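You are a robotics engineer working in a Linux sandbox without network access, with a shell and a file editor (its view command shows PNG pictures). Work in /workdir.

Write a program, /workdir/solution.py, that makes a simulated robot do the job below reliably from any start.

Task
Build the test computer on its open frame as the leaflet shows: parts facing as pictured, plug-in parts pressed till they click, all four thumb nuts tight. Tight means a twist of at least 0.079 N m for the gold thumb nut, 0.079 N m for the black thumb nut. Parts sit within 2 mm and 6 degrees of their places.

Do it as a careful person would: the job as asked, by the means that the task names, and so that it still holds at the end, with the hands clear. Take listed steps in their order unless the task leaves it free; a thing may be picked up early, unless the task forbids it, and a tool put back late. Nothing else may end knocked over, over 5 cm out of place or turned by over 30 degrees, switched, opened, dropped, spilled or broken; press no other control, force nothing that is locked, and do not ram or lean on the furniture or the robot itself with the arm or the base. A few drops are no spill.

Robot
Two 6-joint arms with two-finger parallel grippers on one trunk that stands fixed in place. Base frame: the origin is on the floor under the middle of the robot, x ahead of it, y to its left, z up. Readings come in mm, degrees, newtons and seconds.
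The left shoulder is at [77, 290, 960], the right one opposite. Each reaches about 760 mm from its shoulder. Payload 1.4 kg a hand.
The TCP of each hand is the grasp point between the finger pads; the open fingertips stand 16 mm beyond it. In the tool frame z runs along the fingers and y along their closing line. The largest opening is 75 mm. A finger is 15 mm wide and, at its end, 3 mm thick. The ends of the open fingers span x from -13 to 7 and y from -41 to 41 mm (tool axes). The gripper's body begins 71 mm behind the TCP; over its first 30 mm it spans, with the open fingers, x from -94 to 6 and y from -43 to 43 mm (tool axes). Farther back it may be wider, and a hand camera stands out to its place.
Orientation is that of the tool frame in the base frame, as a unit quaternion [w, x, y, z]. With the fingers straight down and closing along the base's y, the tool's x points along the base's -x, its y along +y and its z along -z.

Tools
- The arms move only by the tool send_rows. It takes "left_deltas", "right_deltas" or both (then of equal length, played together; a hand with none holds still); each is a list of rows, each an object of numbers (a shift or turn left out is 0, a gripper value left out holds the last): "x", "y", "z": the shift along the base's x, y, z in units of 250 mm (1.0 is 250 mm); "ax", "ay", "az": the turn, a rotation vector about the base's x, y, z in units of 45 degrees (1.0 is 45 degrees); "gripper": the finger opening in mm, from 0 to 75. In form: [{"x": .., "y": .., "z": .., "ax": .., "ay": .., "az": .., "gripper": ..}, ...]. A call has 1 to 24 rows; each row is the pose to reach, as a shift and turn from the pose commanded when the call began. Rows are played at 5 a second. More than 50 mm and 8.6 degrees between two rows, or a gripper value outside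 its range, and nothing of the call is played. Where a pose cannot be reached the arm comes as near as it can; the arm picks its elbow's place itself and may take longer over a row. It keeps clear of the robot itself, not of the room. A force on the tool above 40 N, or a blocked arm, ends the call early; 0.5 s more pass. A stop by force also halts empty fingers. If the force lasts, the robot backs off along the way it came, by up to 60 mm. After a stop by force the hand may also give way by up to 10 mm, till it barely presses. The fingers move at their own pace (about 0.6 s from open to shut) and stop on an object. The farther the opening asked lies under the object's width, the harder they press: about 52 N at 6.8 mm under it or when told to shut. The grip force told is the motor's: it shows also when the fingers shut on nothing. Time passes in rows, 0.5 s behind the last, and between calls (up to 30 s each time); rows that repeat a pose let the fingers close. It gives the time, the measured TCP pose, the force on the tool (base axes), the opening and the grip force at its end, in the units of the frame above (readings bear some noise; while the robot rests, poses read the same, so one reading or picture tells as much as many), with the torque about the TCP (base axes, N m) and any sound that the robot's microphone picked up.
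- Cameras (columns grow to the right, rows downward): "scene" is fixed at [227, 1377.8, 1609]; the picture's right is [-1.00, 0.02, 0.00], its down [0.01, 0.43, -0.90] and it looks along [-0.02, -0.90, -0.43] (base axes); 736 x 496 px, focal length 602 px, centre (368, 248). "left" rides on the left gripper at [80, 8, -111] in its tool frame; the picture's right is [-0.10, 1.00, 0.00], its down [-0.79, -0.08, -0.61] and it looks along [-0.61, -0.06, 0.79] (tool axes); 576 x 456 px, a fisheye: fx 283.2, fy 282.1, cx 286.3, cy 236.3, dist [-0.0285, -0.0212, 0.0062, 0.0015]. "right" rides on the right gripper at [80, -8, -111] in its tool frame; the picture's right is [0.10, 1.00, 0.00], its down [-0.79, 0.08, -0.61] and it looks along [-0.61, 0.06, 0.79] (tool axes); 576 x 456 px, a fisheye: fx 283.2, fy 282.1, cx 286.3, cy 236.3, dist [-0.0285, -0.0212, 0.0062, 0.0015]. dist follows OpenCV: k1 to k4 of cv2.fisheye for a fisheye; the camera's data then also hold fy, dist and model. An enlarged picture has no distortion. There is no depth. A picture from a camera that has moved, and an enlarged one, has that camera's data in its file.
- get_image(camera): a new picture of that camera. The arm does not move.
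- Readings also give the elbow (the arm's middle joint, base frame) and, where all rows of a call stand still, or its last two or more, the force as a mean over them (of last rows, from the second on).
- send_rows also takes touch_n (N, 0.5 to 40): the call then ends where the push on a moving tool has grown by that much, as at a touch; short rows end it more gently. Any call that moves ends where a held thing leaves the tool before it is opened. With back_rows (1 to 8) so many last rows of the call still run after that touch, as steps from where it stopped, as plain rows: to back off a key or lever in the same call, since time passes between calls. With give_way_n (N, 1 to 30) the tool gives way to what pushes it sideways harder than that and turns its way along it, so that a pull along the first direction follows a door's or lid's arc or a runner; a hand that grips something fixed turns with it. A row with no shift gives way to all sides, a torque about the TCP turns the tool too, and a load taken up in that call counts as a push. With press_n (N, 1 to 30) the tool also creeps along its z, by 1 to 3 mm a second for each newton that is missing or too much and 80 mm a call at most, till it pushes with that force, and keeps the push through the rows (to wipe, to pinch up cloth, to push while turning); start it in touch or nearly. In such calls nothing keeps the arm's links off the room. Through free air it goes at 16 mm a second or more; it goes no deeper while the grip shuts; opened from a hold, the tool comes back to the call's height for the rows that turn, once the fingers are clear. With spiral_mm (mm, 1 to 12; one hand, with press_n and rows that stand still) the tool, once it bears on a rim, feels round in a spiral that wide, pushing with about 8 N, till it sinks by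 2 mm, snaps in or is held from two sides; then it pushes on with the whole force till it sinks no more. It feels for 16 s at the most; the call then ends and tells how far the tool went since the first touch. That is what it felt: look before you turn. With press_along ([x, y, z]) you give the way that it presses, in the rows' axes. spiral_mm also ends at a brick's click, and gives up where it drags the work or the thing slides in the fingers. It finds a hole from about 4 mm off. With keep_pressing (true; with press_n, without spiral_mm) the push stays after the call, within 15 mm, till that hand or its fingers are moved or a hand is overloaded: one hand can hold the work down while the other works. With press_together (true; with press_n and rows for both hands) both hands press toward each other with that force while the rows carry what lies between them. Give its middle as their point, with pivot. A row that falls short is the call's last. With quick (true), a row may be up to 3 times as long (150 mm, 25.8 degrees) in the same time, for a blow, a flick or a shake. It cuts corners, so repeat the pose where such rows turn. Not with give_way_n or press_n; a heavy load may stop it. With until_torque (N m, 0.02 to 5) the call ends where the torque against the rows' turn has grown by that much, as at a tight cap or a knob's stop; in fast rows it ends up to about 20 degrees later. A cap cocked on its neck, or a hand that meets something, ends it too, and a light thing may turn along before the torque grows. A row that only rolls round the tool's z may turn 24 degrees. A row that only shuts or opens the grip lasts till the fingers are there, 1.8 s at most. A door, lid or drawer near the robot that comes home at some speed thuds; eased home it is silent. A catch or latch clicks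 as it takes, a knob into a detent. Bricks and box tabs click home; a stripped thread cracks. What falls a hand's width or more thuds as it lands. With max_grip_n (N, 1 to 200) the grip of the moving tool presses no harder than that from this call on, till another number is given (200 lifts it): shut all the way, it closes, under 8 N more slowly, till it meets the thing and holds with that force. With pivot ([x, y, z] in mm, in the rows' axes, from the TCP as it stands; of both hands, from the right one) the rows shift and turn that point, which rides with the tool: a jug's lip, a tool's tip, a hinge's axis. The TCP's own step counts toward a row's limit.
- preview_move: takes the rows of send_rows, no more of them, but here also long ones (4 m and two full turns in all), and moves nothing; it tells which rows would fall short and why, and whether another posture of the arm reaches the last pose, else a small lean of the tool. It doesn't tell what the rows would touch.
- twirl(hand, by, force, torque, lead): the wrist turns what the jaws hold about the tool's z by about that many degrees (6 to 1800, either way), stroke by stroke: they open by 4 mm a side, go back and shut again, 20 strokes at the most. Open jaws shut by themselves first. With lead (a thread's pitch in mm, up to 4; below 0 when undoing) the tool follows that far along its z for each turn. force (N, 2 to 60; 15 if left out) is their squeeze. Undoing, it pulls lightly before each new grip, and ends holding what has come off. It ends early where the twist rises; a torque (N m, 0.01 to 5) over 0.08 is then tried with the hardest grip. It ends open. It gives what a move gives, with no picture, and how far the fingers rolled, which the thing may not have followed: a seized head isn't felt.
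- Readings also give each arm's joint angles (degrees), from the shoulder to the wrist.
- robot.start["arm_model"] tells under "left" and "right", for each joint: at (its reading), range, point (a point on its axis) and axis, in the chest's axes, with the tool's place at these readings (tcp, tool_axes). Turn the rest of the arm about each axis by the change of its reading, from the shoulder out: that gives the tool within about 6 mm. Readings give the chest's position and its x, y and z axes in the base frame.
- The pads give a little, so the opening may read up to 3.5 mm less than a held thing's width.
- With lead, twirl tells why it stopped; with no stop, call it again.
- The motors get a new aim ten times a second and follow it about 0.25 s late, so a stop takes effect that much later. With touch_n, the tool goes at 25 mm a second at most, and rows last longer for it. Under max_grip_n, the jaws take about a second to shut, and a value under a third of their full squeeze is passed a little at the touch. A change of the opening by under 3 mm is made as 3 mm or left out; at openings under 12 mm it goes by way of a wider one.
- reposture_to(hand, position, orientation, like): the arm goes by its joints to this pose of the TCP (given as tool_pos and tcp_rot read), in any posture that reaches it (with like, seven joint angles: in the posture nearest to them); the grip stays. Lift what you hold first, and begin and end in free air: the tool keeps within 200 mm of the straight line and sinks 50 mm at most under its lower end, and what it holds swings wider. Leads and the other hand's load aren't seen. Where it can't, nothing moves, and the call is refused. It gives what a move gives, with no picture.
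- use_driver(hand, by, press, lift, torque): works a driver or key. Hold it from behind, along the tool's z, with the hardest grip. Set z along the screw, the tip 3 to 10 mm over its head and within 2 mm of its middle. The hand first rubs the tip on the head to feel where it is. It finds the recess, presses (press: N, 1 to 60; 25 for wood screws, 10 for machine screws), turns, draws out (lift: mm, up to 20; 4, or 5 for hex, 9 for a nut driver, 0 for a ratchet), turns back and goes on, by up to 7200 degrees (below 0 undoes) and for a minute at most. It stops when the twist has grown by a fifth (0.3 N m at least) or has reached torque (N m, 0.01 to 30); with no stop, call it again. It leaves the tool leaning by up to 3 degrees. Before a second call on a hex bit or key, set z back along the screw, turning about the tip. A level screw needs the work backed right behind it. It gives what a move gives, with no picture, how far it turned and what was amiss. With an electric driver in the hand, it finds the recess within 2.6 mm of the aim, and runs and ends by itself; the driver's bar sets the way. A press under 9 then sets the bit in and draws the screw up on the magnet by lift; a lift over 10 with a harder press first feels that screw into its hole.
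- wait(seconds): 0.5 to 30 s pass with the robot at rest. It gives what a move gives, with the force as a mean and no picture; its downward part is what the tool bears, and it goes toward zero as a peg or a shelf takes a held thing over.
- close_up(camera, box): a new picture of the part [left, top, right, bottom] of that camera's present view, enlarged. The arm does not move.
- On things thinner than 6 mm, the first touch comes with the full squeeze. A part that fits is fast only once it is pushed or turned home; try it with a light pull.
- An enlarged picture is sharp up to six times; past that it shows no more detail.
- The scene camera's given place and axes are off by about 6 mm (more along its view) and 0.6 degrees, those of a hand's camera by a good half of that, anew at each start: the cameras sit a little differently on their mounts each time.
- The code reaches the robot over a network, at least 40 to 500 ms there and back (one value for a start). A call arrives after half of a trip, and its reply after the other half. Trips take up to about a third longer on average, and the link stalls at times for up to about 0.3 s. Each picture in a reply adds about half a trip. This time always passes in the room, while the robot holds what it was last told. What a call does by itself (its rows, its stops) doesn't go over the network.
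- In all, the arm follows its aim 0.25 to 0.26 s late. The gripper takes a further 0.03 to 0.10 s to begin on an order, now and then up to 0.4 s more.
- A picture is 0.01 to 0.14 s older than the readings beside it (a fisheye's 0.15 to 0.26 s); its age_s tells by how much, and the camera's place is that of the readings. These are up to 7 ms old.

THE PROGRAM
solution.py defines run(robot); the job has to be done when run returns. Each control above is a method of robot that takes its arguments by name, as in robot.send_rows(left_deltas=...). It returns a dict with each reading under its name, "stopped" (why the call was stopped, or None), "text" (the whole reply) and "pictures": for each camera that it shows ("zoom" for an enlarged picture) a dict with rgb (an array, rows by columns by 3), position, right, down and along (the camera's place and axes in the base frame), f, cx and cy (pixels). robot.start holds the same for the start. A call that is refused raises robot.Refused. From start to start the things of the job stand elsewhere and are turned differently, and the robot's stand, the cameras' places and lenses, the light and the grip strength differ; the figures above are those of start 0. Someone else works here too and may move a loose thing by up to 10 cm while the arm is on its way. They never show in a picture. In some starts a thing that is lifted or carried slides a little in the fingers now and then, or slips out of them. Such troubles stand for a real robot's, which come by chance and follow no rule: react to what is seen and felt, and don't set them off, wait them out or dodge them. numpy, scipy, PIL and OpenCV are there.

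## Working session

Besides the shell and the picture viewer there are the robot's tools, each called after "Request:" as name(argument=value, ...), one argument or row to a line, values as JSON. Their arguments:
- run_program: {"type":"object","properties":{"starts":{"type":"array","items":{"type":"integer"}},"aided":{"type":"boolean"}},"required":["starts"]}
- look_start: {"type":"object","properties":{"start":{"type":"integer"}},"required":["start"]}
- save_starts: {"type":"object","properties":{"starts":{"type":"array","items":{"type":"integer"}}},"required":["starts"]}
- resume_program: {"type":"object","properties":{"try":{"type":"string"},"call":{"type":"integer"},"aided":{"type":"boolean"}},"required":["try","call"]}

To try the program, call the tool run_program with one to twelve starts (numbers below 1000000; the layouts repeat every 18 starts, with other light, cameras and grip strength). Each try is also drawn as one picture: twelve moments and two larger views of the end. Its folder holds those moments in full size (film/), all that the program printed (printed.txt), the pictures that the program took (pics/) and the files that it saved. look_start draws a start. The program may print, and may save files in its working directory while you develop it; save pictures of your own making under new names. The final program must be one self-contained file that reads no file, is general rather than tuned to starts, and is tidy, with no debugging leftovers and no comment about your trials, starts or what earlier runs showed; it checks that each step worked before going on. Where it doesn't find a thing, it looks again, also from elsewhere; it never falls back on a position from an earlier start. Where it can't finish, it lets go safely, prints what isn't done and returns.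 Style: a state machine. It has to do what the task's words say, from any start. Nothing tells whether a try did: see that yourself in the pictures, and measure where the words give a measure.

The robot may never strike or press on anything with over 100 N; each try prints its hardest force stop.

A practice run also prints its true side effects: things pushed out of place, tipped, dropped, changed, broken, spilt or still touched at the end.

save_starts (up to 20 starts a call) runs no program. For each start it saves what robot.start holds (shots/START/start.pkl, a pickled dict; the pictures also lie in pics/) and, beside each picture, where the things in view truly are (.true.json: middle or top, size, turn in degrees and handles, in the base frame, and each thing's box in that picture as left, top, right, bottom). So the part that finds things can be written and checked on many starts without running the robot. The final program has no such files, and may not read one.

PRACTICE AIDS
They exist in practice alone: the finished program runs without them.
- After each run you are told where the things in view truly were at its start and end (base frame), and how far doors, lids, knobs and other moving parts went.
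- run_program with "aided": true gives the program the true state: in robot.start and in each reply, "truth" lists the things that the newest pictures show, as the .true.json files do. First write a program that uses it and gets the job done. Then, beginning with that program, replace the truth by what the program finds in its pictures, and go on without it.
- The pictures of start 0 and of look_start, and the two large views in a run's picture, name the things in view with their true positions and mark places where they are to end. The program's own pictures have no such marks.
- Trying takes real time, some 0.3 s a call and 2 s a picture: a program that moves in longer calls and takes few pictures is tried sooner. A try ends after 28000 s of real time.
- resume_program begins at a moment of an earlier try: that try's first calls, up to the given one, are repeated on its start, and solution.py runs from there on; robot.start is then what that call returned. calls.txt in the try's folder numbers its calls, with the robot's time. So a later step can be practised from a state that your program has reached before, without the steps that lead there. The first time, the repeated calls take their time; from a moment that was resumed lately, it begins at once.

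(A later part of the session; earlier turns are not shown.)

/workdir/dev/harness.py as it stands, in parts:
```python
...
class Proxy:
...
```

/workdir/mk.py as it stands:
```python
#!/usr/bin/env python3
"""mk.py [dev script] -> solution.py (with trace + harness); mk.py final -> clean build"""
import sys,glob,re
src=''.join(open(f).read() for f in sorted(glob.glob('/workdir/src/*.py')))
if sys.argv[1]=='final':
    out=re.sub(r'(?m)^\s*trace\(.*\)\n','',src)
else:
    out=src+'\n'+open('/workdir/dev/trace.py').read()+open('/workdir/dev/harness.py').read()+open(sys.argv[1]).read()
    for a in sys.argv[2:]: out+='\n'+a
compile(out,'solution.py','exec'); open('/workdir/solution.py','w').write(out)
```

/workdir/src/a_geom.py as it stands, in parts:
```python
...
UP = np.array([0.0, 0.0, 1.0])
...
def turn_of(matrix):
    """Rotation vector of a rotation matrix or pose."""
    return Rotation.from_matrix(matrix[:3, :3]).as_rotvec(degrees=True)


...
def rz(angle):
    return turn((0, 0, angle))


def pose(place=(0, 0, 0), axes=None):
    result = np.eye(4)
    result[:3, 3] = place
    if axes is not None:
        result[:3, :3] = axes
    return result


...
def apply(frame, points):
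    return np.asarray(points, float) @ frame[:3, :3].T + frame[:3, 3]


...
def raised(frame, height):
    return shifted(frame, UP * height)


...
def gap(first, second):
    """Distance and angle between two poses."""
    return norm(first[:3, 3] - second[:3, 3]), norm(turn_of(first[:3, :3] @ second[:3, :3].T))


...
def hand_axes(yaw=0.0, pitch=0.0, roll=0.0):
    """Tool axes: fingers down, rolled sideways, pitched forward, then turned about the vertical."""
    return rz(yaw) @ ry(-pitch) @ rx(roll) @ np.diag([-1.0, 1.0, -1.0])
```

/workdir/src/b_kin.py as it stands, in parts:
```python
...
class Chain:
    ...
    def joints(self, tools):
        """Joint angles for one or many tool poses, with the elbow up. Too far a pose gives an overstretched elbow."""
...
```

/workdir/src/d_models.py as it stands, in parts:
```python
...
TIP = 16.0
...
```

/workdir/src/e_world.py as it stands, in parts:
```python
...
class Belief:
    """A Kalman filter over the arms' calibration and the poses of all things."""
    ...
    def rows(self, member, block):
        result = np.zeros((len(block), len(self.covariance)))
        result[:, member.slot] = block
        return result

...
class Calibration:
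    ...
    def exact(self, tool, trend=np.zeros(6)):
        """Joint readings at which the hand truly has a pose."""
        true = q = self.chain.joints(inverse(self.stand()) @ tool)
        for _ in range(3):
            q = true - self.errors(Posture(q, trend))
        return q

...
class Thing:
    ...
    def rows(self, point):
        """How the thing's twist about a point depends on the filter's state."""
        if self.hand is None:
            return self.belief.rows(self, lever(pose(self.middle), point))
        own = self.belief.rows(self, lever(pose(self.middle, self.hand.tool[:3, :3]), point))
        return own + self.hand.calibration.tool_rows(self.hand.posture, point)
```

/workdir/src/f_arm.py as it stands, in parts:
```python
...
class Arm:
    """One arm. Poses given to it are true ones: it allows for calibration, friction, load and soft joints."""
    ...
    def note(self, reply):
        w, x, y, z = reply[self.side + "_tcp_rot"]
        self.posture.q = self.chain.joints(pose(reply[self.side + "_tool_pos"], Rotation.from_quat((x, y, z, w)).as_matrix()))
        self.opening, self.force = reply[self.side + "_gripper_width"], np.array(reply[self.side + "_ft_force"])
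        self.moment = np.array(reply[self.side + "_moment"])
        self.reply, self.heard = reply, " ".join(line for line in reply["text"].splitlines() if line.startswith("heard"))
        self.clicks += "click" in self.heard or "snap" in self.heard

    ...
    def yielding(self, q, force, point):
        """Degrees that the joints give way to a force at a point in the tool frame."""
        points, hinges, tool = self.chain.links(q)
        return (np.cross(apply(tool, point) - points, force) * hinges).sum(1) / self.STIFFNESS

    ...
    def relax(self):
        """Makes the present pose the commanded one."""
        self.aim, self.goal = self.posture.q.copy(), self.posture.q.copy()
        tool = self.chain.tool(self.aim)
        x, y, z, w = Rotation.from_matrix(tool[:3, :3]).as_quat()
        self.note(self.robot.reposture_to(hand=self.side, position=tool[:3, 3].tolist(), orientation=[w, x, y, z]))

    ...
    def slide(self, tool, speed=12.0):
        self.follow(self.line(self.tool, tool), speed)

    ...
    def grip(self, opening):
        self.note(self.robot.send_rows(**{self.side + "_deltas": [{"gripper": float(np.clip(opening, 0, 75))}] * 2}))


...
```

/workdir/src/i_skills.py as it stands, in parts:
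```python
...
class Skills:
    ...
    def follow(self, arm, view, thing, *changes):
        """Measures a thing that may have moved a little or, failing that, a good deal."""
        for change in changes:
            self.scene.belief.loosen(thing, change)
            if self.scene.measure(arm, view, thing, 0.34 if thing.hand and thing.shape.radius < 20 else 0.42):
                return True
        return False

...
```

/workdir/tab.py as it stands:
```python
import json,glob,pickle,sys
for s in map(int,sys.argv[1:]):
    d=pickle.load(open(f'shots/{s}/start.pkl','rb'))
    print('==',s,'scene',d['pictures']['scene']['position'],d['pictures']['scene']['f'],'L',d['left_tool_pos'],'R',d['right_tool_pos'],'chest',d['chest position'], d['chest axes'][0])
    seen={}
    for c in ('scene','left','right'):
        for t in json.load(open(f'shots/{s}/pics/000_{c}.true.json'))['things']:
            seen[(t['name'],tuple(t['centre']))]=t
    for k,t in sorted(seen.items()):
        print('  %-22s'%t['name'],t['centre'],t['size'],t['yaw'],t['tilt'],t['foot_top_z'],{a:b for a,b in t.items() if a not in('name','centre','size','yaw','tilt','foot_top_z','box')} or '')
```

```bash
cd /workdir && cat src/h_slide.py; cat sims.sh; cat dev/go.py; cat dev/ck.py; cat dev/z2.py
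```

```text
# ------------------------------------------------- things that no grasp fits

class Chart:
    """The cheapest ways along which a thing can slide from where it lies."""

    STEP = 5

    def __init__(self, thing, relief, arms):
        hull = ConvexHull((apply(thing.pose, thing.shape.corners) - thing.middle)[:, :2])
        inner, outer = -hull.equations[:, 2].max(), np.linalg.norm(hull.points, axis=1).max()
        floor = max(relief.heights(thing.middle[:2] + 0.8 * hull.points[hull.vertices]).min() - BENCH_TOP, 0.0)
        tall, low, edge = (relief.spaces(*limits)[::self.STEP, ::self.STEP]
                           for limits in ((-np.inf, floor + 6.0), (-np.inf, floor + 2.0), (-1.0, np.inf)))
        self.points = np.moveaxis(np.indices(tall.shape), 0, -1) * self.STEP + Relief.CORNER
        reach = np.min([np.linalg.norm(self.points - arm.chain.base[:2], axis=-1) for arm in arms], axis=0)
        danger = sum(weight * np.maximum(need - space, 0) for weight, need, space in (
            (0.6, outer + 6, tall), (6.0, inner + 2, tall), (0.2, outer + 4, low), (3.0, inner + 2, low),
            (0.5, 45, edge), (8.0, 18, edge), (0.03, reach, 520)))
        index, links = np.arange(tall.size).reshape(tall.shape), []
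        for step in itertools.product(range(-2, 3), repeat=2):
            if math.gcd(*step) == 1:
                here, there = index[2:-2, 2:-2].ravel(), np.roll(index, step, (0, 1))[2:-2, 2:-2].ravel()
                worse = np.maximum(danger.flat[there] - danger.flat[here], 0)
                links.append((self.STEP * norm(step) * (1 + 0.05 * danger.flat[there]) + 4.0 * worse, here, there))
        weights, *ends = map(np.concatenate, zip(*links))
        graph = coo_matrix((weights, ends), (tall.size,) * 2)
        self.costs, self.before = dijkstra(graph, indices=self.cell(thing.middle), return_predecessors=True)

    def cell(self, point):
        cells = np.rint((point[..., :2] - Relief.CORNER) / self.STEP).astype(int)
        return np.ravel_multi_index(tuple(np.moveaxis(cells, -1, 0)), self.points.shape[:2], mode="clip")

    def legs(self, goal):
        """Ends of straight first legs of the way to a point."""
        cells = [self.cell(goal)]
        while self.before[cells[-1]] >= 0:
            cells.append(self.before[cells[-1]])
        way = np.vstack([self.points.reshape(-1, 2)[cells[:0:-1]], goal[:2]])
        straight = [k for k in range(1, len(way)) if norm(way[k] - way[0]) < 130
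                    and np.abs((way[:k] - way[0]) @ unit(way[k] - way[0])[::-1].dot(np.diag((1, -1)))).max() < 5.0]
        return [way[k] for k in sorted({math.ceil(share * max(straight, default=0)) for share in (1.0, 0.6, 0.3)})]


def tipping_path(flip):
    """Tool poses and forces that roll the flat fan up over a tray's edge, which is the y axis, with x into the tray."""
    contact, tools, forces = np.array([-80.0, 0.0, 11.0]), [], []
    for angle in range(0, 91, 10):
        axes = hand_axes(180, np.interp(angle, (0, 90), (-20, 0))) @ rz(flip)
        tools.append(pose(ry(angle) @ contact - axes @ rz(-flip) @ (2.8 if flip else 6.6, 0, TIP), axes))
        forces.append(-6.0 * unit(ry(angle) @ contact))
    return np.array(tools), np.array(forces)


class Coaxer:
    """Plans to slide a thing under the fingertips until it can be grasped, or, for the flat fan, tipped up."""

    def __init__(self, planner):
        self.planner, self.scene, self.arms = planner, planner.scene, planner.arms

    def plan(self, thing):
        if not self.scene.is_loose(thing):
            return None
        relief = self.planner.relief(thing)
        chart = Chart(thing, relief, self.arms)
        if (thing.pose @ grasps_of(thing.kind).frames)[:, 2, 2].min() < -0.4:
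            goal = self.handy_place(thing, relief, chart)
            return None if goal is None else self.stroke(thing, relief, chart, goal, 0.0)
        tipping = self.tipping(thing, relief, chart)
        if tipping is None:
            return None
        goal = apply(tipping.place, (-48, 0, 0))
        askew = wrap(heading(tipping.place) - math.degrees(math.atan2(thing.pose[1, 1], thing.pose[0, 1])), 90)
        depth, along, _ = apply(inverse(tipping.place), thing.middle)
        if -64 < depth < -36 and abs(along) < 9 and abs(askew) < 16:
            return tipping
        return self.stroke(thing, relief, chart, goal, askew)

    def handy_place(self, thing, relief, chart):
        """The point nearest along the chart where the thing is easy to grasp."""
        points, grasps = chart.points[::3, ::3].reshape(-1, 2), grasps_of(thing.kind)
        points = points[np.argsort(chart.costs[chart.cell(points)])][6:1500]
        for part in np.array_split(points, 30):
            places = np.array([shifted(thing.pose, np.r_[point - thing.middle[:2], 0]) for point in part])
            costs = (self.planner.standing_costs(grasps, places, relief)[0] + grasps.costs).min((1, 2))
            if costs.min() < 8.0:
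                return part[np.argmin(costs + chart.costs[chart.cell(part)] / 25)]

    def tipping(self, thing, relief, chart):
        """The move that tips the flat fan up at the best place along the trays' edges."""
        walls = []
        for tray, frame in trays():
            corners = apply(self.scene.bench.pose @ frame, tray.solids[0].corners[4:])
            for first, last in zip(corners, np.roll(corners, -1, 0)):
                along = unit(last - first)
                axes = np.c_[np.cross(UP, along), -along, UP]
                walls += [pose(first + along * length, axes) for length in np.arange(25, norm(last - first) - 25, 4)]
        walls = np.array(walls)
        lying, standing, near = (relief.heights(placed(walls, sheet(oblong(xs, (-half, half), 0), 2.0))).max(1) - BENCH_TOP
                                 for xs, half in (((-92, -3), 44), ((2, 17), 44), ((2, 25), 54)))
        middles = placed(walls, np.array([[-48.0, 0, 0]]))[:, 0]
        aside = np.abs(np.einsum("ki,ki->k", thing.middle - middles, walls[:, :3, 1]))
        extra = chart.costs[chart.cell(middles)] / 40 + 3.0 * (near > 5) + np.minimum(aside, 12) / 8
        good = (lying < 1) & (standing < 5) & (relief.heights(middles) > BENCH_TOP - 1)
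        walls, extra, moves = walls[good], extra[good], []
        for flip, opening in ((0, 40.0), (90, 0.0), (-90, 0.0)):
            tools = tipping_path(flip)[0][::3]
            path = Grasps([shifted(tools[0], (-25, 0, 0)), *tools], [opening] * 5, np.zeros(5))
            costs = self.planner.standing_costs(path, walls, relief)[0].max(2) + extra[:, None] + abs(flip) / 30
            if np.isfinite(costs).any():
                k, side = np.unravel_index(costs.argmin(), costs.shape)
                moves.append(Move("tip_up", self.arms[side], flip, 0.0, walls[k], opening, costs.min()))
        return min(moves, key=lambda move: move.cost, default=None)

    def touches(self, thing, way):
        """Ways to set the fingertips on a thing's top, in its own frame."""
        offsets = [-5.0 * way] if thing.shape.radius < 20 else [0 * way, *(26.0 * rz(angle)[:, 0] for angle in range(0, 360, 45))]
        tips, touches = oblong((-5.9, 6.6), (-2.8, 2.8), TIP), []
        hands = [(hand_axes(yaw, pitch) @ rz(roll), roll) for yaw, pitch, roll in itertools.product(
            range(-90, 91, 15), (0, 15, 30, 45, 55, 64), (0, 60, -60, 90, -90, 115, -115))]
        for offset in offsets:
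            above = thing.middle + offset + 150.0 * UP
            drop = cast([(thing.shape, thing.pose)], above, -UP[None])[0][0]
            for axes, roll in hands if np.isfinite(drop) else ():
                point, heights = above - drop * UP, tips @ axes[2]
                frame = inverse(thing.pose) @ pose(point - axes @ tips[heights < heights.min() + 0.3].mean(0), axes)
                paired = thing.name == "fan" and not offset.any() and not roll
                touches.append((frame, 54.0 * paired, 0.02 * norm(offset) + 0.05 * abs(np.cross(offset, way)[2])))
        return Grasps(*zip(*touches))

    def stroke(self, thing, relief, chart, goal, askew):
        """The best straight slide along the way to a goal, which with two fingertips also turns the thing."""
        whole, moves = self.planner.relief(), []
        for end in chart.legs(goal):
            shift = np.r_[end - thing.middle[:2], 0.0]
            touches = self.touches(thing, unit(shift))
            start = self.planner.standing_costs(touches, raised(thing.pose, 3.5)[None], whole)[0][0] + touches.costs
            for paired in (False, True):
                chosen = np.isfinite(start).any(0) & ((touches.widths > 0) == paired)
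                angle = paired * np.clip(askew, -15 - 0.5 * norm(shift), 15 + 0.5 * norm(shift))
                places = np.array([shifted(turned_about(thing.pose, thing.middle, rz(share * angle)), share * shift)
                                   for share in (0.25, 0.5, 0.75, 1.0)])
                some = touches.some(chosen)
                costs = start[:, chosen] + self.planner.standing_costs(some, places, relief)[0].max(0)
                if np.isfinite(costs).any():
                    side, k = np.unravel_index(costs.argmin(), costs.shape)
                    cost = costs.min() - 12.0 * math.log(norm(shift) + 5) - 0.2 * abs(angle) - paired
                    moves.append(Move("drag", self.arms[side], some.frames[k], 0.0, places[-1], some.widths[k], cost, shift))
        return min(moves, key=lambda move: move.cost, default=None)
#!/bin/bash
# shows only the unusual lines of the plan tests
for s in $@; do python3 - $s <<'PY'
import sys,re
L=open('/tmp/sim%s.txt'%sys.argv[1]).read().split('\n'); print(L[0])
out=[]
for l in L[1:]:
    m=re.match(r'\s*([a-z ]+)\((\d+)\)',l)
    if l.strip() and (not m or int(m.group(2))>=8 or 'NOPROD' in l or m.group(1) in('cooler','fan')): out.append(l.strip())
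print('   '+'\n   '.join(out).replace('\n   drag',' | drag'))
PY
done
OPT={}
def run(robot):
    if 'at' in OPT:
        robot,job=restore(robot,*(which(robot,OPT['at']) if isinstance(OPT['at'],list) else OPT['at'])); fresh(job)
        if 'state' in OPT: job.state=OPT['state']
        if 'prep' in OPT: OPT['prep'](job)
    else:
        robot=Proxy(robot); job=Job(robot)
    drive(robot,job,until=OPT.get('until'),stop_on_trouble=OPT.get('stop',False),skip=OPT.get('skip',()),patience=OPT.get('patience',99))
# offline checkpoint loading: exec(open('dev/ck.py').read()); job=ck('037',171)
import glob,sys,pickle
exec(''.join(open(f).read() for f in sorted(glob.glob('/workdir/src/*.py'))))
exec(open('/workdir/dev/trace.py').read()); exec(open('/workdir/dev/harness.py').read()); TR['dir']='/tmp'
class _R: start={}; Refused=type('Refused',(Exception,),{})
def ck(run,call): return restore(_R(),run,call)[1]
exec(open('/workdir/lib.py').read())
import pickle
LOG=pickle.load(open('/workdir/runs/042_start11/views.pkl','rb'))
def mkview(e):
    v=View.__new__(View); v.__dict__.update(e[2]); v.rgb=e[1].astype(np.float32); v.blurs={}; return v
def fit(i,shape,sp=(8,8,8,3,3,3)):
    v=mkview(LOG[i]); m=Match([v],shape,LOG[i][3],variances(sp),[]).solve(); m=Match([v],shape,m.frame,variances((1,1,1,1,1,1)),[]).solve(); return v,m
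def rect(v,T,shape,axis,level,lo,hi,k):
    a=1-axis; us=np.arange(lo[0],hi[0],1/k); zs=np.arange(hi[1],lo[1],-1/k)
    P=np.zeros((len(zs),len(us),3)); P[...,a]=us[None]; P[...,2]=zs[:,None]; P[...,axis]=level
    im=np.clip(255*(np.clip(sample(v.rgb,v.project(apply(T,P))),0,255)/255)**.65,0,255).astype(np.uint8).copy()
    st=5 if k>6 else 10
    for u in range(-100,101,st):
        x=int(round((u-lo[0])*k))
        if 0<=x<im.shape[1]: im[::4,x]=(255,255,0); cv2.putText(im,str(u),(x+1,12),0,.35,(255,0,255),1)
    for z in range(0,120,st):
        y=int(round((hi[1]-z)*k))
        if 0<=y<im.shape[0]: im[y,::4]=(255,255,0); cv2.putText(im,str(z),(1,y-1),0,.35,(255,0,255),1)
    return im
def over(v,shape,T):
    im=np.ascontiguousarray(np.clip(255*(np.clip(v.rgb,0,255)/255)**.7,0,255).astype(np.uint8)); o=Outline(v,shape,T,[],1500)
    for p in v.project(apply(T,o.points)): cv2.circle(im,(int(round(p[0]*8)),int(round(p[1]*8))),5,(255,0,255),-1,cv2.LINE_AA,3)
    return im[::-1,::-1]
def fit_params(model,P,free,shots,reaches=(2,1.5,1,1,.7,.5,.5),psig=1.5):
    """shots: list of [view,T,others]"""
    P=dict(P); P0=dict(P); nP=len(free); N=nP+6*len(shots)
    for reach in reaches:
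        sh=model(P); E=sh.edges; dE=np.array([(model(dict(P,**{k:P[k]+.01})).edges-E)/.01 for k in free]); lines=[]
        for si,(v,T,oth) in enumerate(shots):
            o=Outline(v,sh,T,oth,1000); mid=apply(T,sh.middle)
            d=E[:,1]-E[:,0]; s=np.clip(((o.points[:,None]-E[:,0])*d).sum(-1)/(d*d).sum(1),0,1); dist=np.linalg.norm(o.points[:,None]-E[:,0]-s[...,None]*d,axis=-1); e=dist.argmin(1); s=s[np.arange(len(e)),e][:,None]
            wide=max(reach/o.grain,2.5); off=np.linspace(-wide-1,wide+1,int(min(4*wide,40))//2*2+5); sc=o.profiles(off,max(.8,min(wide/6,.5/o.grain)))
            sl=o.slopes(mid); R=np.zeros((len(e),N)); R[:,:nP]=np.einsum('pni,ni->np',dE[:,e,0]*(1-s)+dE[:,e,1]*s,sl[:,:3]@T[:3,:3]); R[:,nP+6*si:nP+6*si+6]=sl
            lines.append((R,*peaks(sc,off),o.weight,wide))
        sig=np.r_[[psig]*nP,np.tile([3,3,3,2,2,2],len(shots))]; prior=np.diag(1/sig**2); cur=np.r_[[P[k]-P0[k] for k in free],np.zeros(N-nP)]; step=np.zeros(N)
        for narrow in (.6,.6,.45,.45,.3,.3):
            H=prior.copy(); b=-prior@cur; su=[]
            for R,sc,pl,w,wide in lines:
                width=max(narrow*wide,.9); ch=sc*np.exp(-.5*((pl-(R@step)[:,None])/width)**2); m=ch.sum(1); tg=(ch*pl).sum(1)/(m+1e-12); tr=w*m/(m+.05); s=.2*tr/(.6*width)**2
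                H+=(R.T*s)@R; b+=R.T@(s*tg); su.append(tr.sum()/w.sum())
            step=np.linalg.solve(H,b)
        for k,x in zip(free,step): P[k]+=x
        for si,s in enumerate(shots): s[1]=twisted(s[1],apply(s[1],sh.middle),step[nP+6*si:nP+6*si+6])
    sd=np.sqrt(np.diag(np.linalg.inv(H)))
    print(' '.join('%s=%.1f(%.1f)'%(k,P[k],s) for k,s in zip(free,sd)),np.round(su,2)); return P
```

```bash
cd /workdir && ./sims.sh 0 1 2 3 5 6 7 8 9 10 12 13 14 16 17 | cut -c1-330
```

```text
L0 107s frame@[436. 144.]
   button(12): pick w16 r30/101 down@459,-160 l90 r30/114 draw65
   gold nut(8): pick w14 r30/115 SEAT r30/90 gap7 stroke220 tilt10
   !!! coax contact frame: the contact frame cannot be got hold of
   heat sink(10): pick w20 l30/44 SEAT l30/112 gap7 prod l0/93
   black nut(10): pick w14 l30/44 SEAT l30/105 gap7 stroke220 tilt0
   cooler(43): pick w37 r62/72 over r76/143 -> w36 l-59/89 down@645,34 l40 l57/94 | drag cooler [18. 22.] o0 l45/89 | drag cooler [-15. -15.] o0 l45/91 | drag cooler [ 0. 30.] o0 l45/89 | drag cooler [ 0. 30.] o0 l45/92 | drag cooler [ 0. 30.] o0 l45/95 | drag cooler [-15.   0.] o0 l-30/61 | drag cooler [ 0. 30.] o0 l30/56 | dra
   !!! coax cooler: the cooler cannot be got hold of tip@-131,-654 h90 flip-90 r20/85 [choose 8s]
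   fan(21): pick w25 r45/151 [choose 10s] over r48/123 -> w25 l-37/102 SEAT l-15/69 gap7 prod l0/76
   button(35): pick w16 r30/114 down@440,-299 l90 r30/102
   button(20): pick w16 r-30/93 down@440,-310 l21 r39/127
   card(19): pick w17 r60/137 over r36/104 -> w17 l-32/92 SEAT l0/86 gap7 prod l0/97
L1 62s frame@[441. 152.]
   heat sink(8): pick w20 l45/69 down@470,-200 l0 l45/59
   button(8): pick w16 r15/70 down@419,-350 l90 r15/114 draw65 draw65 draw20
   gold nut(17): pick w14 r0/94 down@380,10 l0 r0/81
   heat sink(19): pick w20 l45/59 SEAT l45/105 gap7 prod l0/101 | drag cooler [25. -1.] o0 r45/69
   cooler(29): pick w37 r41/35 over r76/135 -> w36 l72/74 SEAT l-15/91 gap7 prod l10/78 [choose 10s]
   fan(15): pick w25 l30/36 SEAT l30/98 gap7 prod l0/74
   button(21): pick w16 r-15/68 down@390,-350 l21 r54/140
   card(19): pick w17 r60/137 over r36/104 -> w17 l-32/92 SEAT l0/81 gap7 prod l0/92
L2 55s frame@[532. -17.]
   button(8): pick w16 r60/124 down@560,-500 l0 r-30/60 draw65 draw19 draw19
   !!! coax processor: the processor cannot be got hold of
   contact frame(66): pick w54 l45/96 over l44/75 -> w54 r76/129 over r77/113 -> w54 l78/134 over l60/96 -> w54 r62/106 SEAT r45/80 gap5
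   heat sink(18): pick w20 r45/114 SEAT r45/69 gap3 prod l20/55
   black nut(16): pick w14 l30/117 SEAT l30/51 gap7 stroke120 tilt40 | drag black nut [-60.   2.] o0 l55/52
   black nut(20): pick w14 l45/55 SEAT l45/61 gap7 stroke100 tilt40
   cooler(38): pick w37 r13/68 over r56/96 -> w36 l52/121 over l-50/75 -> w36 r51/114 SEAT r30/59 gap7 prod l30/42
   fan(11): pick w25 r30/54 SEAT r30/58 gap7 prod l30/63
   card(44): pick w17 r60/126 SEAT r60/31 gap7 NOPROD
L3 70s frame@[491. 152.]
   black nut(10): pick w14 r45/66 down@600,-130 l0 r45/53 draw65 draw65 draw20
   gold nut(8): pick w14 r30/55 SEAT r30/75 gap7 stroke160 tilt30
   !!! coax contact frame: the contact frame cannot be got hold of
   heat sink(23): pick w20 l45/33 SEAT l45/134 gap3 prod l0/84
   black nut(21): pick w14 r45/53 SEAT r45/50 gap7 stroke80 tilt40
   power module(10): pick w8 r30/121 SEAT r30/42 gap7 prod l0/56
   memory(10): pick w7 l30/58 SEAT l30/106 gap3 prod l0/84
   cooler(22): pick w37 r17/68 over r80/142 -> w36 l66/108 SEAT l0/66 gap7 prod l10/57 | drag fan [   3. -117.] o54 r0/101 | drag fan [ 40. -15.] o54 r0/104 tip@-167,-654 h90 flip-90 r20/80 [choose 8s]
   fan(21): pick w25 r60/159 [choose 11s] over r48/111 -> w25 l-31/92 SEAT l0/67 gap7 prod l10/72 | drag button [-43.  -5.] o0 l45/52
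   button(21): pick w16 l45/58 down@450,420 l21 l-24/73
   card(20): pick w17 r60/124 over r36/104 -> w17 l-32/92 SEAT l0/58 gap7 prod l0/73
L5 99s frame@[503.  98.]
   gold nut(17): pick w14 l15/73 down@430,-20 l21 l15/89
   processor(8): pick w40 l15/89 SEAT l15/62 gap5
   heat sink(24): pick w20 r45/144 SEAT r45/39 gap3 prod l0/63
   black nut(17): pick w14 r45/121 SEAT r45/67 gap7 stroke90 tilt40
   memory(8): pick w7 r30/97 SEAT r30/57 gap5 prod l0/65
   memory(10): pick w7 r30/93 SEAT r30/53 gap3 prod l0/72 | drag cooler [ 27. -18.] o0 r-45/58 | drag cooler [ 10. -40.] o0 r55/55 | drag cooler [ -5. -70.] o0 r55/63 | drag cooler [-20. -30.] o0 r55/56 | drag cooler [-60. -15.] o0 r55/55 | drag cooler [-80.  -5.] o0 r45/66 | drag cooler [-30.  25.] o0 r15/58
   cooler(25): pick w37 r16/43 over r80/142 -> w36 l56/78 SEAT l-15/71 gap7 prod l20/63 [choose 12s]
   fan(22): pick w25 r45/60 [choose 11s] over r67/116 -> w25 l-46/109 SEAT l-15/83 gap7 prod l10/57
   button(22): pick w16 r45/111 down@440,-360 l21 r-24/103
   card(20): pick w17 r60/126 over r36/104 -> w17 l-32/92 SEAT l0/54 gap7 prod l10/68
L6 103s frame@[437.  52.]
   button(8): pick w16 r-15/121 down@430,-239 l90 r-15/98 draw50 draw20
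   gold nut(8): pick w14 l30/60 SEAT l30/134 gap7 stroke220 tilt0
   gold nut(27): pick w14 l45/24 SEAT l45/82 gap7 stroke220 tilt0
   heat sink(9): pick w20 l30/56 SEAT l30/121 gap7 prod l0/79
   black nut(8): pick w14 r15/83 SEAT r15/60 gap7 stroke220 tilt10 | drag cooler [ 9. 35.] o0 r-15/61 | drag cooler [-20.  25.] o0 r30/62 | drag cooler [-30.   5.] o0 r15/57 | drag cooler [-15.   0.] o0 r15/64 | drag cooler [ 0. 15.] o0 r15/57 | drag cooler [ 15. -15.] o0 r15/62 | drag cooler [-15.   0.] o0 r15/64 | drag cooler 
   !!! coax cooler: the cooler cannot be got hold of | drag fan [-79.  12.] o54 r0/59 tip@-59,-654 h90 flip-90 r20/59
   fan(21): pick w25 r60/158 over r48/108 -> w25 l-31/92 SEAT l0/64 gap7 prod l10/74
   button(33): pick w16 r0/104 down@367,-422 l90 r0/115
   button(19): pick w16 r-30/127 down@360,-430 l21 r39/128
   card(16): pick w17 r45/138 SEAT r45/56 gap7 prod l10/83
L7 227s frame@[629. 186.]
   black nut(10): pick w14 r45/67 down@730,-300 l0 r45/39
   gold nut(21): pick w14 l0/92 down@430,90 l0 l0/89 | drag black nut [-19.   2.] o0 l0/83 | drag black nut [-15. -15.] o0 l0/91 | drag black nut [-15. -15.] o0 l0/95 | drag black nut [-15.  15.] o0 l0/99 | drag black nut [ 0. 30.] o0 l0/105 | drag black nut [ 0. 30.] o0 l0/106 | drag black nut [  0. -30.] o0 l0/106 | drag black
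   !!! coax black nut: the black nut cannot be got hold of
   !!! coax mainboard: the mainboard cannot be got hold of
   gold nut(28): pick w14 r30/93 down@430,90 l21 r21/72
   gold nut(11): pick w14 l36/121 SEAT l15/42 gap7 stroke140 tilt20
   !!! coax processor: the processor cannot be got hold of
   !!! coax contact frame: the contact frame cannot be got hold of
   heat sink(18): pick w20 l45/61 SEAT l45/99 gap3 prod l20/52
   black nut(13): pick w14 l30/121 SEAT l30/40 gap7 stroke100 tilt40
   black nut(43): pick w14 r45/39 down@430,80 l21 r25/75
   black nut(20): pick w14 l24/105 SEAT l45/62 gap7 stroke80 tilt40
   power module(21): pick w8 l45/31 SEAT l45/79 gap7 NOPROD
   memory(8): pick w7 l15/50 SEAT l15/56 gap3 prod l20/68 | drag cooler [ 2. 60.] o0 l-30/60 | drag cooler [-75.  35.] o0 l30/66 | drag cooler [-40.  30.] o0 l15/75 | drag cooler [-30.  15.] o0 l15/92
   cooler(52): pick w37 l3/55 over l69/157 -> w36 r-47/93 over r35/72 -> w3 l51/111 SEAT l45/94 gap3 NOPROD | drag fan [-29.   4.] o54 r0/73 tip@-119,-654 h90 flip-90 r20/64 [choose 10s]
   fan(60): pick w25 r30/117 [choose 10s] down@470,120 l0 r30/69 [choose 11s]
   fan(45): pick w25 l-60/89 [choose 10s] SEAT l-60/33 gap5 prod l30/54
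   button(27): pick w16 r-15/72 down@440,70 l21 r54/113
   button(10): pick w16 l9/81 SEAT l30/61 gap7 prod l30/59 [choose 15s]
   drive(32): pick w7 l60/51 [choose 12s] SEAT l60/78 gap7 NOPROD
   card(44): pick w17 r15/55 over r58/122 -> w50 l43/79 over l51/89 -> w17 r40/80 over r-32/88 -> w17 l53/122 SEAT l15/52 gap5 NOPROD
L8 37s frame@[487.  12.]
   button(9): pick w16 r-45/97 down@590,-460 l0 r45/61 draw65 draw65 | drag gold nut [-73.   3.] o0 l55/44
   gold nut(19): pick w14 l45/63 SEAT l45/68 gap7 stroke220 tilt10
   processor(10): pick w40 l15/96 SEAT l15/46 gap5
   contact frame(9): pick w54 l15/94 SEAT l15/46 gap5
   heat sink(9): pick w20 r30/128 SEAT r30/57 gap7 prod l10/72
   black nut(22): pick w14 r15/66 down@430,-140 l21 r-6/85 | drag black nut [-60.  29.] o0 l55/44
   black nut(19): pick w14 l45/53 SEAT l45/74 gap7 stroke140 tilt40
   cooler(28): pick w37 r13/79 over r-57/95 -> w36 l76/148 SEAT l-15/68 gap7 prod l20/45
   fan(11): pick w25 r30/54 SEAT r30/60 gap7 prod l20/61
   button(9): pick w16 r-15/49 SEAT r-15/103 gap7 prod r-10/101
   card(10): pick w17 r30/90 SEAT r30/46 gap7 prod l10/58
L9 106s frame@[517.  56.]
   button(10): pick w16 r30/74 down@589,-160 l90 r30/72 draw65
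   mainboard(11): pick w27 l15/54 SEAT l15/64 gap7
   gold nut(10): pick w14 l30/115 SEAT l30/60 gap7 stroke60 tilt20
   processor(12): pick w40 l15/96 SEAT l15/41 gap5
   contact frame(10): pick w54 l30/92 SEAT l30/72 gap5
   heat sink(25): pick w20 r30/108 down@470,-90 l21 r9/74
   heat sink(17): pick w20 l24/53 SEAT l45/82 gap3 prod l-20/51
   black nut(12): pick w14 l30/88 SEAT l30/56 gap7 stroke120 tilt40
   power module(18): pick w8 r0/81 SEAT r0/40 gap7 prod l10/66
   memory(9): pick w7 r30/93 SEAT r30/54 gap7 prod l20/62
   memory(13): pick w7 r30/96 SEAT r30/45 gap3 prod l10/53 | drag cooler [-31.  56.] o0 r55/69
   cooler(41): pick w37 l59/60 over l56/101 -> w36 r53/103 over r-52/92 -> w36 l68/135 SEAT l30/73 gap7 prod l30/53 | drag fan [ 28. -17.] o0 r45/65 | drag fan [ 10. -30.] o0 r45/53 | drag fan [ -5. -50.] o0 r55/40 | drag fan [-30. -30.] o0 r55/53 | drag fan [-45. -15.] o54 r55/58 | drag fan [-125.    0.] o54 r45/68 | drag fan [
   fan(25): pick w25 r60/158 over r58/116 -> w25 l34/97 SEAT l15/58 gap7 prod l20/45
   button(39): pick w16 r30/72 down@430,-399 l90 r30/108
   button(23): pick w16 r-30/76 down@430,-410 l21 r39/117
   drive(24): pick w7 r60/123 [choose 10s] over r36/102 -> w7 l-32/93 SEAT l0/39 gap7 prod l10/59
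   card(50): pick w17 r15/64 over r41/111 -> w17 l43/119 over l57/119 -> w50 r-74/134 over r55/108 -> w17 l60/112 SEAT l-30/45 gap7 NOPROD
L10 48s frame@[428. 147.]
   heat sink(20): pick w20 r45/144 SEAT r45/50 gap3 prod l0/97
   black nut(19): pick w14 l45/44 SEAT l45/140 gap7 stroke220 tilt0
   black nut(10): pick w14 r30/116 SEAT r30/47 gap7 stroke100 tilt30
   cooler(24): pick w37 r17/48 over r80/142 -> w36 l56/78 SEAT l-15/100 gap7 prod l10/83
   fan(11): pick w25 l15/45 SEAT l15/100 gap7 prod l0/79
   card(19): pick w17 r45/136 over r70/130 -> w17 l27/84 SEAT l-15/65 gap7 prod l0/101
L12 56s frame@[438.  93.]
   drag button [-55.  -4.] o0 r15/48
   button(12): pick w16 r0/42 down@420,-399 l90 r0/101 draw50 draw50
   gold nut(16): pick w14 r30/118 SEAT r30/42 gap7
   !!! deliver gold nut: the right hand cannot go round the gold nut
   heat sink(16): pick w20 r30/115 SEAT r30/39 gap5 prod l0/94 | drag cooler [ 25. -16.] o0 r-30/64 | drag cooler [ 10. -40.] o0 r45/64 | drag cooler [ -5. -40.] o0 r45/61 | drag cooler [-20. -30.] o0 r-30/51 | drag cooler [-40. -10.] o0 r30/56
   cooler(42): pick w37 r59/43 over r58/110 -> w36 l-51/72 over l40/90 -> w36 r-60/106 SEAT r30/56 gap7 prod l10/70
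   fan(11): pick w25 r30/77 SEAT r30/60 gap7 prod l10/81
   button(22): pick w16 r-15/92 down@430,-380 l21 r54/151
   card(19): pick w17 r60/139 over r36/104 -> w17 l-32/92 SEAT l0/77 gap7 prod l0/89
L13 58s frame@[439.  98.]
   heat sink(19): pick w20 r30/89 SEAT r30/34 gap5 prod l0/86
   black nut(8): pick w14 r30/84 SEAT r30/66 gap7 stroke140 tilt30 | drag cooler [ -1. -32.] o0 r45/60 | drag cooler [-30. -30.] o0 r45/60 | drag cooler [-95.   0.] o0 r30/56
   cooler(27): pick w37 r2/37 over r68/139 -> w36 l56/78 SEAT l-15/91 gap7 prod l10/70 | drag fan [ 2. 21.] o54 r0/95 | drag fan [-2.  7.] o54 r0/95 tip@-111,-654 h90 flip-90 r20/71
   fan(21): pick w25 r60/159 over r48/111 -> w25 l-31/92 SEAT l0/74 gap7 prod l10/82
   button(22): pick w16 r-15/102 down@430,-380 l21 r54/152
   card(19): pick w17 r60/139 over r36/104 -> w17 l-32/92 SEAT l0/80 gap7 prod l0/92
L14 79s frame@[455. 185.]
   black nut(8): pick w14 l30/130 down@540,-40 l0 l30/55 draw65 draw65 draw20
   gold nut(21): pick w14 l45/63 down@480,370 l21 l24/109
   !!! coax contact frame: the contact frame cannot be got hold of
   heat sink(28): pick w20 r-15/60 down@470,-150 l0 r-15/98
   heat sink(13): pick w20 l30/45 SEAT l30/109 gap7 prod l0/100
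   black nut(10): pick w14 l30/55 SEAT l30/117 gap7 stroke220 tilt0
   black nut(23): pick w14 r45/114 SEAT r45/37 gap7 stroke80 tilt40
   power module(10): pick w8 r30/130 SEAT r30/46 gap7 prod l0/73 | drag cooler [ 42. -22.] o0 r55/74 | drag cooler [ 15. -45.] o0 r55/59 | drag cooler [   0. -125.] o0 r45/52 | drag cooler [-25. -45.] o0 r45/56 | drag cooler [-35. -15.] o0 r-30/52 | drag cooler [-125.   -5.] o0 r15/52 | drag cooler [-65.  -5.] o0 r15/90
   cooler(25): pick w37 r0/54 over r-57/95 -> w36 l76/150 SEAT l-15/94 gap7 prod l10/78
   fan(23): pick w25 r30/45 over r51/114 -> w25 l-30/87 SEAT l-30/106 gap7 prod l0/74
   card(19): pick w17 r60/133 over r36/104 -> w17 l-32/92 SEAT l0/83 gap7 prod l0/94
L16 236s frame@[500.  99.]
   button(19): pick w16 l45/147 down@440,-20 l21 l-24/54
   mainboard(9): pick w27 l-15/52 SEAT l-15/49 gap5 | drag gold nut [ 3. 47.] o0 l0/108 | drag gold nut [ 0. 30.] o0 l0/103 | drag gold nut [ 30. -15.] o0 l0/100 | drag gold nut [30.  0.] o0 l0/94 | drag gold nut [-30.   0.] o0 l0/83 | drag gold nut [30.  0.] o0 l0/94 | drag gold nut [-30.   0.] o0 l0/83 | drag gold nut [30.  0.
   !!! coax gold nut: the gold nut cannot be got hold of
   gold nut(24): pick w14 r0/93 down@430,-40 l0 r0/80
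   gold nut(10): pick w14 l30/89 SEAT l30/57 gap7 stroke120 tilt20
   heat sink(9): pick w20 r30/113 SEAT r30/64 gap7 prod l20/61
   black nut(8): pick w14 r30/116 SEAT r30/60 gap7 stroke120 tilt30
   black nut(18): pick w14 r0/101 down@430,-40 l0 r0/80
   power module(34): pick w8 r60/153 over r55/110 -> w8 l55/121 SEAT l45/121 gap7 prod l0/61
   memory(21): pick w7 r-30/53 over r-16/68 -> w7 l52/122 SEAT l30/57 gap5 prod l20/58
   memory(27): pick w7 r15/73 over r35/98 -> w7 l-20/62 SEAT l-30/50 gap3 prod l20/46
   cooler(22): pick w3 r45/70 over r33/122 -> w36 l35/97 SEAT l0/71 gap7 prod l10/54 [choose 9s]
   fan(38): pick w25 r0/49 [choose 9s] down@470,-370 l0 r0/72 [choose 9s]
   fan(20): pick w25 r45/117 [choose 9s] over r48/123 -> w25 l-37/102 SEAT l-15/60 gap7 prod l20/61 | drag button [-15.  15.] o0 r15/86 | drag button [-15.  15.] o0 r0/71 | drag button [-30.   0.] o0 r0/75 | drag button [-30.   0.] o0 r0/87 | drag button [-30.   0.] o0 r0/96 | drag button [ 15. -30.] o0 r0/107 | drag button [-15
   !!! coax button: the button cannot be got hold of [choose 12s]
   drive(19): pick w7 r45/109 [choose 11s] over r41/104 -> w7 l42/112 SEAT l30/123 gap7 prod l0/78
   card(19): pick w17 r60/128 over r36/103 -> w17 l45/95 SEAT l15/64 gap7 prod l20/52
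L17 54s frame@[434.  60.]
   button(15): pick w16 r45/86 down@542,-222 l90 r45/95 | drag fan [14. 36.] o54 r0/94 | drag fan [ 5. 95.] o54 l0/89 | drag fan [22. 33.] o54 l0/103 tip@-167,-104 h90 flip0 l-20/73 draw35 draw65 draw50
   heat sink(10): pick w20 r30/114 SEAT r30/57 gap3 prod l0/91 | drag black nut [-18.  11.] o0 l55/55
   black nut(18): pick w14 r45/48 SEAT r45/100 gap7 stroke220 tilt10 | drag cooler [-24.  11.] o0 r-15/56
   cooler(39): pick w37 l41/44 over l69/158 -> w36 r-61/106 SEAT r45/79 gap7 prod l10/65
   fan(5): pick w25 l0/104 SEAT l0/74 gap7 prod l10/76
   button(38): pick w16 r45/95 down@420,-409 l90 r45/112
   button(19): pick w16 r-30/77 down@420,-420 l21 r39/118
   card(12): pick w17 r30/108 SEAT r30/40 gap7 prod l10/88
```

```bash
cd /workdir && cp -r src old/src_1400
grep -h "start nut" runs/04[0-3]*/printed.txt | cut -c1-100 | head -30; cat src/b_kin.py | sed -n 1,68p; grep -n "^def \|^class " src/a_geom.py
```

```text
start nut -120 2.18 3.41 [ 0.8  1.1 -7.5]
start nut -110 4.35 5.9 [ 1.6  0.3 -5.7]
start nut -120 3.17 3.92 [-0.1 -0.1 -7.6]
start nut -120 3.6 4.43 [-0.9  0.3 -7. ]
start nut -120 3.85 5.26 [-1.6  1.7 -6.5]
start nut -120 6.04 6.94 [ 0.   0.4 -9.5]
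start nut -120 5.82 6.59 [ 0.9  0.1 -9.7]
start nut -120 4.73 5.37 [-0.5 -0.9 -6.7]
start nut -120 2.61 4.39 [-0.2  0.3 -5.2]
start nut -120 3.62 6.07 [ 1.2  0.7 -4.5]
start nut -120 3.77 6.54 [ 3.2  1.5 -6.3]
start nut -120 3.44 5.95 [-0.9  0.3 -6.8]
start nut -120 3.68 5.96 [ 0.9 -0.1 -5.9]
start nut -120 3.46 6.02 [ 2.7  1.9 -7.4]
start nut -120 3.65 5.74 [-1.3 -1.  -7.2]
start nut -120 4.09 5.0 [ 0.   1.6 -7.1]
start nut -120 3.85 5.17 [-0.5  0.9 -4.4]
start nut -100 2.67 4.34 [-1.2  0.4 -5.9]
start nut -120 3.25 5.01 [ 0.4  0.4 -5.8]

# ---------------------------------------------------------------- kinematics

JOINT_LOW = np.array([-100.0, -88.0, 2.0, -88.0, 12.0, -118.0])
JOINT_HIGH = np.array([100.0, 118.0, 165.0, 88.0, 168.0, 118.0])
UPPER_ARM = 264.0
FOREARM = np.array([245.0, 0.0, 60.0])
WRIST_LINK = 74.0
WRIST_TO_TCP = np.array([44.0, 0.0, 166.3])
FLANGE = np.array([[0.0, 0.0, 1.0], [0.0, 1.0, 0.0], [-1.0, 0.0, 0.0]])


class Chain:
    """Forward and inverse kinematics of one arm."""

    def __init__(self, side):
        self.mirror = 1.0 if side == "left" else -1.0
        self.base = np.array([60.0, 300.0 * self.mirror, 960.0])

    def links(self, q):
        """Points and axes of the six joints, and the tool's pose."""
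        m = self.mirror
        swing = rz(-m * q[0])
        shoulder = self.base + swing[:, 0] * 20.0
        elbow = shoulder + swing @ ry(q[1])[:, 2] * UPPER_ARM
        knuckle = elbow + swing @ ry(q[1] + q[2] - 90) @ FOREARM
        link = swing @ ry(q[1] + q[2] + q[3] - 90)
        wrist = knuckle + link[:, 0] * WRIST_LINK
        axes = link @ rz(m * (q[4] - 90)) @ rx(-m * q[5]) @ FLANGE
        points = np.array([self.base, shoulder, elbow, knuckle, wrist, wrist])
        side = swing[:, 1]
        hinges = np.array([-m * UP, side, side, side, m * link[:, 2], -m * axes[:, 2]])
        return points, hinges, pose(wrist + axes @ WRIST_TO_TCP, axes)

    def tool(self, q):
        return self.links(q)[2]

    def jacobian(self, q):
        """Shift (mm) and turn (degrees) of the tool for one degree at each joint."""
        points, hinges, tool = self.links(q)
        return np.vstack([np.radians(np.cross(hinges, tool[:3, 3] - points)).T, hinges.T])

    def joints(self, tools):
        """Joint angles for one or many tool poses, with the elbow up. Too far a pose gives an overstretched elbow."""
        m = self.mirror
        axes = tools[..., :3, :3]
        wrist = tools[..., :3, 3] - axes @ WRIST_TO_TCP - self.base
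        azimuth = np.arctan2(wrist[..., 1], wrist[..., 0])
        cos, sin = np.cos(azimuth)[..., None], np.sin(azimuth)[..., None]
        rows = axes @ FLANGE.T
        forward, side = cos * rows[..., 0, :] + sin * rows[..., 1, :], cos * rows[..., 1, :] - sin * rows[..., 0, :]
        pitch = np.arctan2(-rows[..., 2, 0], forward[..., 0])
        bend = np.arcsin(np.clip(side[..., 0], -1, 1))
        roll = np.arctan2(-side[..., 2], side[..., 1])
        ahead = np.hypot(wrist[..., 0], wrist[..., 1]) - 20.0 - WRIST_LINK * np.cos(pitch)
        above = wrist[..., 2] + WRIST_LINK * np.sin(pitch)
        reach, fore = np.hypot(ahead, above), math.hypot(FOREARM[0], FOREARM[2])
        inner = np.arccos(np.clip((UPPER_ARM ** 2 + reach ** 2 - fore ** 2) / (2 * UPPER_ARM * reach), -1, 1))
        crook = np.arccos(np.clip((reach ** 2 - UPPER_ARM ** 2 - fore ** 2) / (2 * UPPER_ARM * fore), -1, 1))
        second = np.arctan2(ahead, above) - inner
        third = crook + math.atan2(FOREARM[2], FOREARM[0]) - np.maximum(reach / (UPPER_ARM + fore) - 1, 0)
        fourth = wrap(pitch + np.pi / 2 - second - third, 2 * np.pi)
        return np.degrees(np.stack([-m * azimuth, second, third, fourth, np.pi / 2 + m * bend, -m * roll], -1))


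def leeway(q):
    """Degrees left before a joint ends or the elbow is stretched; negative where out of reach."""
    return np.minimum(np.minimum(q - JOINT_LOW, JOINT_HIGH - q).min(-1), (q[..., 2] - 19.0) / 2)
19:def turn(vector):
24:def turn_of(matrix):
29:def rx(angle):
33:def ry(angle):
37:def rz(angle):
41:def pose(place=(0, 0, 0), axes=None):
49:def inverse(frame):
53:def apply(frame, points):
57:def shifted(frame, shift):
62:def raised(frame, height):
66:def turned_about(frame, point, axes):
71:def placed(frames, points):
76:def twisted(frame, middle, twists):
85:def lever(frame, point):
93:def variances(spread, axes=None):
99:def spaced(points, order, distance, count):
110:def blend(first, second, share):
115:def gap(first, second):
120:def heading(frame):
124:def lean(frame):
129:def wrap(angle, period=360.0):
133:def norm(vector):
137:def unit(vectors):
142:def hand_axes(yaw=0.0, pitch=0.0, roll=0.0):
```

```bash
cd /workdir && python3 tab.py 7 | cut -c1-110; sed -n 142,146p src/a_geom.py
cat > dev/x_push.py <<'EOF'
def run(robot):
    robot=Proxy(robot); A=Arm(robot,'left',Belief()); tips=np.array([0,0,TIP]); A.grip(0)
    def state(tag,f):
        c=A.chain.tool(A.aim); t=A.chain.tool(A.posture.q)
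        print(tag,f,'F',A.force,'lag',(A.aim-A.posture.q).round(1),'gap',np.round(gap(c,t),1),(c-t)[:3,3].round(0),'tip',apply(t,tips).round(1),A.reply['stopped'])
    for (x,y),pitch,roll in (((450,200),0,0),((450,200),14,0),((480,180),-10,0),((470,200),0,90)):
        yaw=math.degrees(math.atan2(y-300,x-60)); axes=hand_axes(yaw,pitch)@rz(roll)
        top=pose(np.array([x,y,790.])-axes@tips,axes)
        A.follow([A.chain.joints(raised(top,60))]); A.slide(top)
        r=robot.send_rows(left_deltas=[{'z':-k*5/250} for k in range(1,20)],touch_n=4); A.note(r); A.relax()
        print('--- pitch',pitch,'roll',roll,'q',A.posture.q.round(0)); state('touch',0)
        for f in (6,14,20,25,29,32,35,38,41,44):
            tool=A.tool; q=A.calibration.exact(tool); aim=q+A.yielding(q,-f*UP,tips)
            start=A.chain.tool(A.aim); rows=[]
            for s in (.2,.4,.6,.8,1,1):
                T=A.chain.tool(A.aim+(aim-A.aim)*s); rows.append(dict(zip(("x","y","z","ax","ay","az"),map(float,np.r_[(T[:3,3]-start[:3,3])/250,turn_of(T[:3,:3]@start[:3,:3].T)/45]))))
            r=robot.send_rows(left_deltas=rows); A.note(r); A.aim=aim; state('push',f)
            if r['stopped']: print(r['text'][:400]); break
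        A.relax(); A.slide(raised(A.tool,25))
        if pitch==0 and roll==0:
            r=robot.send_rows(left_deltas=[{'z':-k*5/250} for k in range(1,20)],touch_n=4); A.note(r); A.relax()
            for k in range(3):
                r=robot.send_rows(left_deltas=[{'z':0}]*15,press_n=30); A.note(r); state('press_n',30); print(r['text'][:200])
            A.relax(); state('relaxed',0); A.slide(raised(A.tool,25))
EOF
./mk.py dev/x_push.py; (top -b -d 20 -n 8 | grep -A6 "PID" > /tmp/top.txt &)
```

```text
== 7 scene [ -827.2 -2323.4  1278.9] 584.2 L [308.1, 542.1, 960.9] R [274.2, -445.9, 1020.6] chest [-0.2, -0.0
  bare mainboard         [615.0, 445.0, 776.0] [170.0, 170.0, 32.0] -90.0 0 [760.0, 792.0] 
  black thumb nut        [440.0, 205.0, 747.0] [14.0, 14.0, 15.0] -49.0 0 [740.0, 755.0] 
  black thumb nut        [484.0, 238.0, 747.0] [14.0, 14.0, 15.0] 176.0 0 [740.0, 755.0] 
  chipset heat sink      [412.0, 83.0, 749.0] [20.0, 20.0, 18.0] 3.0 0 [740.0, 758.0] 
  contact frame          [475.0, 408.0, 759.0] [102.0, 54.0, 7.0] -89.0 0 [756.0, 763.0] 
  cooler fan             [524.0, -262.0, 755.0] [80.0, 25.0, 80.0] -127.0 89 [740.0, 769.0] 
  desktop processor      [465.0, 501.0, 758.0] [40.0, 40.0, 5.0] -90.0 0 [756.0, 761.0] 
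  gold thumb nut         [392.0, 433.0, 747.0] [14.0, 14.0, 15.0] -131.0 0 [740.0, 755.0] 
  gold thumb nut         [472.0, 283.0, 747.0] [14.0, 14.0, 15.0] 124.0 0 [740.0, 755.0] 
  open test frame        [629.0, 186.0, 756.0] [238.0, 198.0, 33.0] -81.0 0 [740.0, 773.0] 
  plug-in power module   [470.0, -177.0, 763.0] [9.0, 50.0, 38.0] -90.0 0 [744.0, 782.0] 
  purple memory module   [449.0, -60.0, 760.0] [133.0, 7.0, 33.0] -90.0 3 [744.0, 777.0] 
  purple memory module   [490.0, -60.0, 760.0] [133.0, 7.0, 33.0] -90.0 3 [744.0, 777.0] 
  slim graphics card     [615.0, -180.0, 783.0] [19.0, 144.0, 78.0] -90.0 0 [744.0, 822.0] 
  start button module    [414.0, -208.0, 748.0] [16.0, 16.0, 21.0] 95.0 90 [740.0, 756.0] 
  tower cooler           [579.0, -35.0, 774.0] [87.0, 68.0, 106.0] -103.0 108 [726.0, 823.0] 
def hand_axes(yaw=0.0, pitch=0.0, roll=0.0):
    """Tool axes: fingers down, rolled sideways, pitched forward, then turned about the vertical."""
    return rz(yaw) @ ry(-pitch) @ rx(roll) @ np.diag([-1.0, 1.0, -1.0])
```

```bash
cd /workdir && sed -i 's/((450,200),0,0),((450,200),14,0),((480,180),-10,0),((470,200),0,90)/((450,145),0,0),((450,145),14,0),((430,145),-10,0),((460,145),0,90)/' dev/x_push.py && ./mk.py dev/x_push.py
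```

```text
(no output)
```

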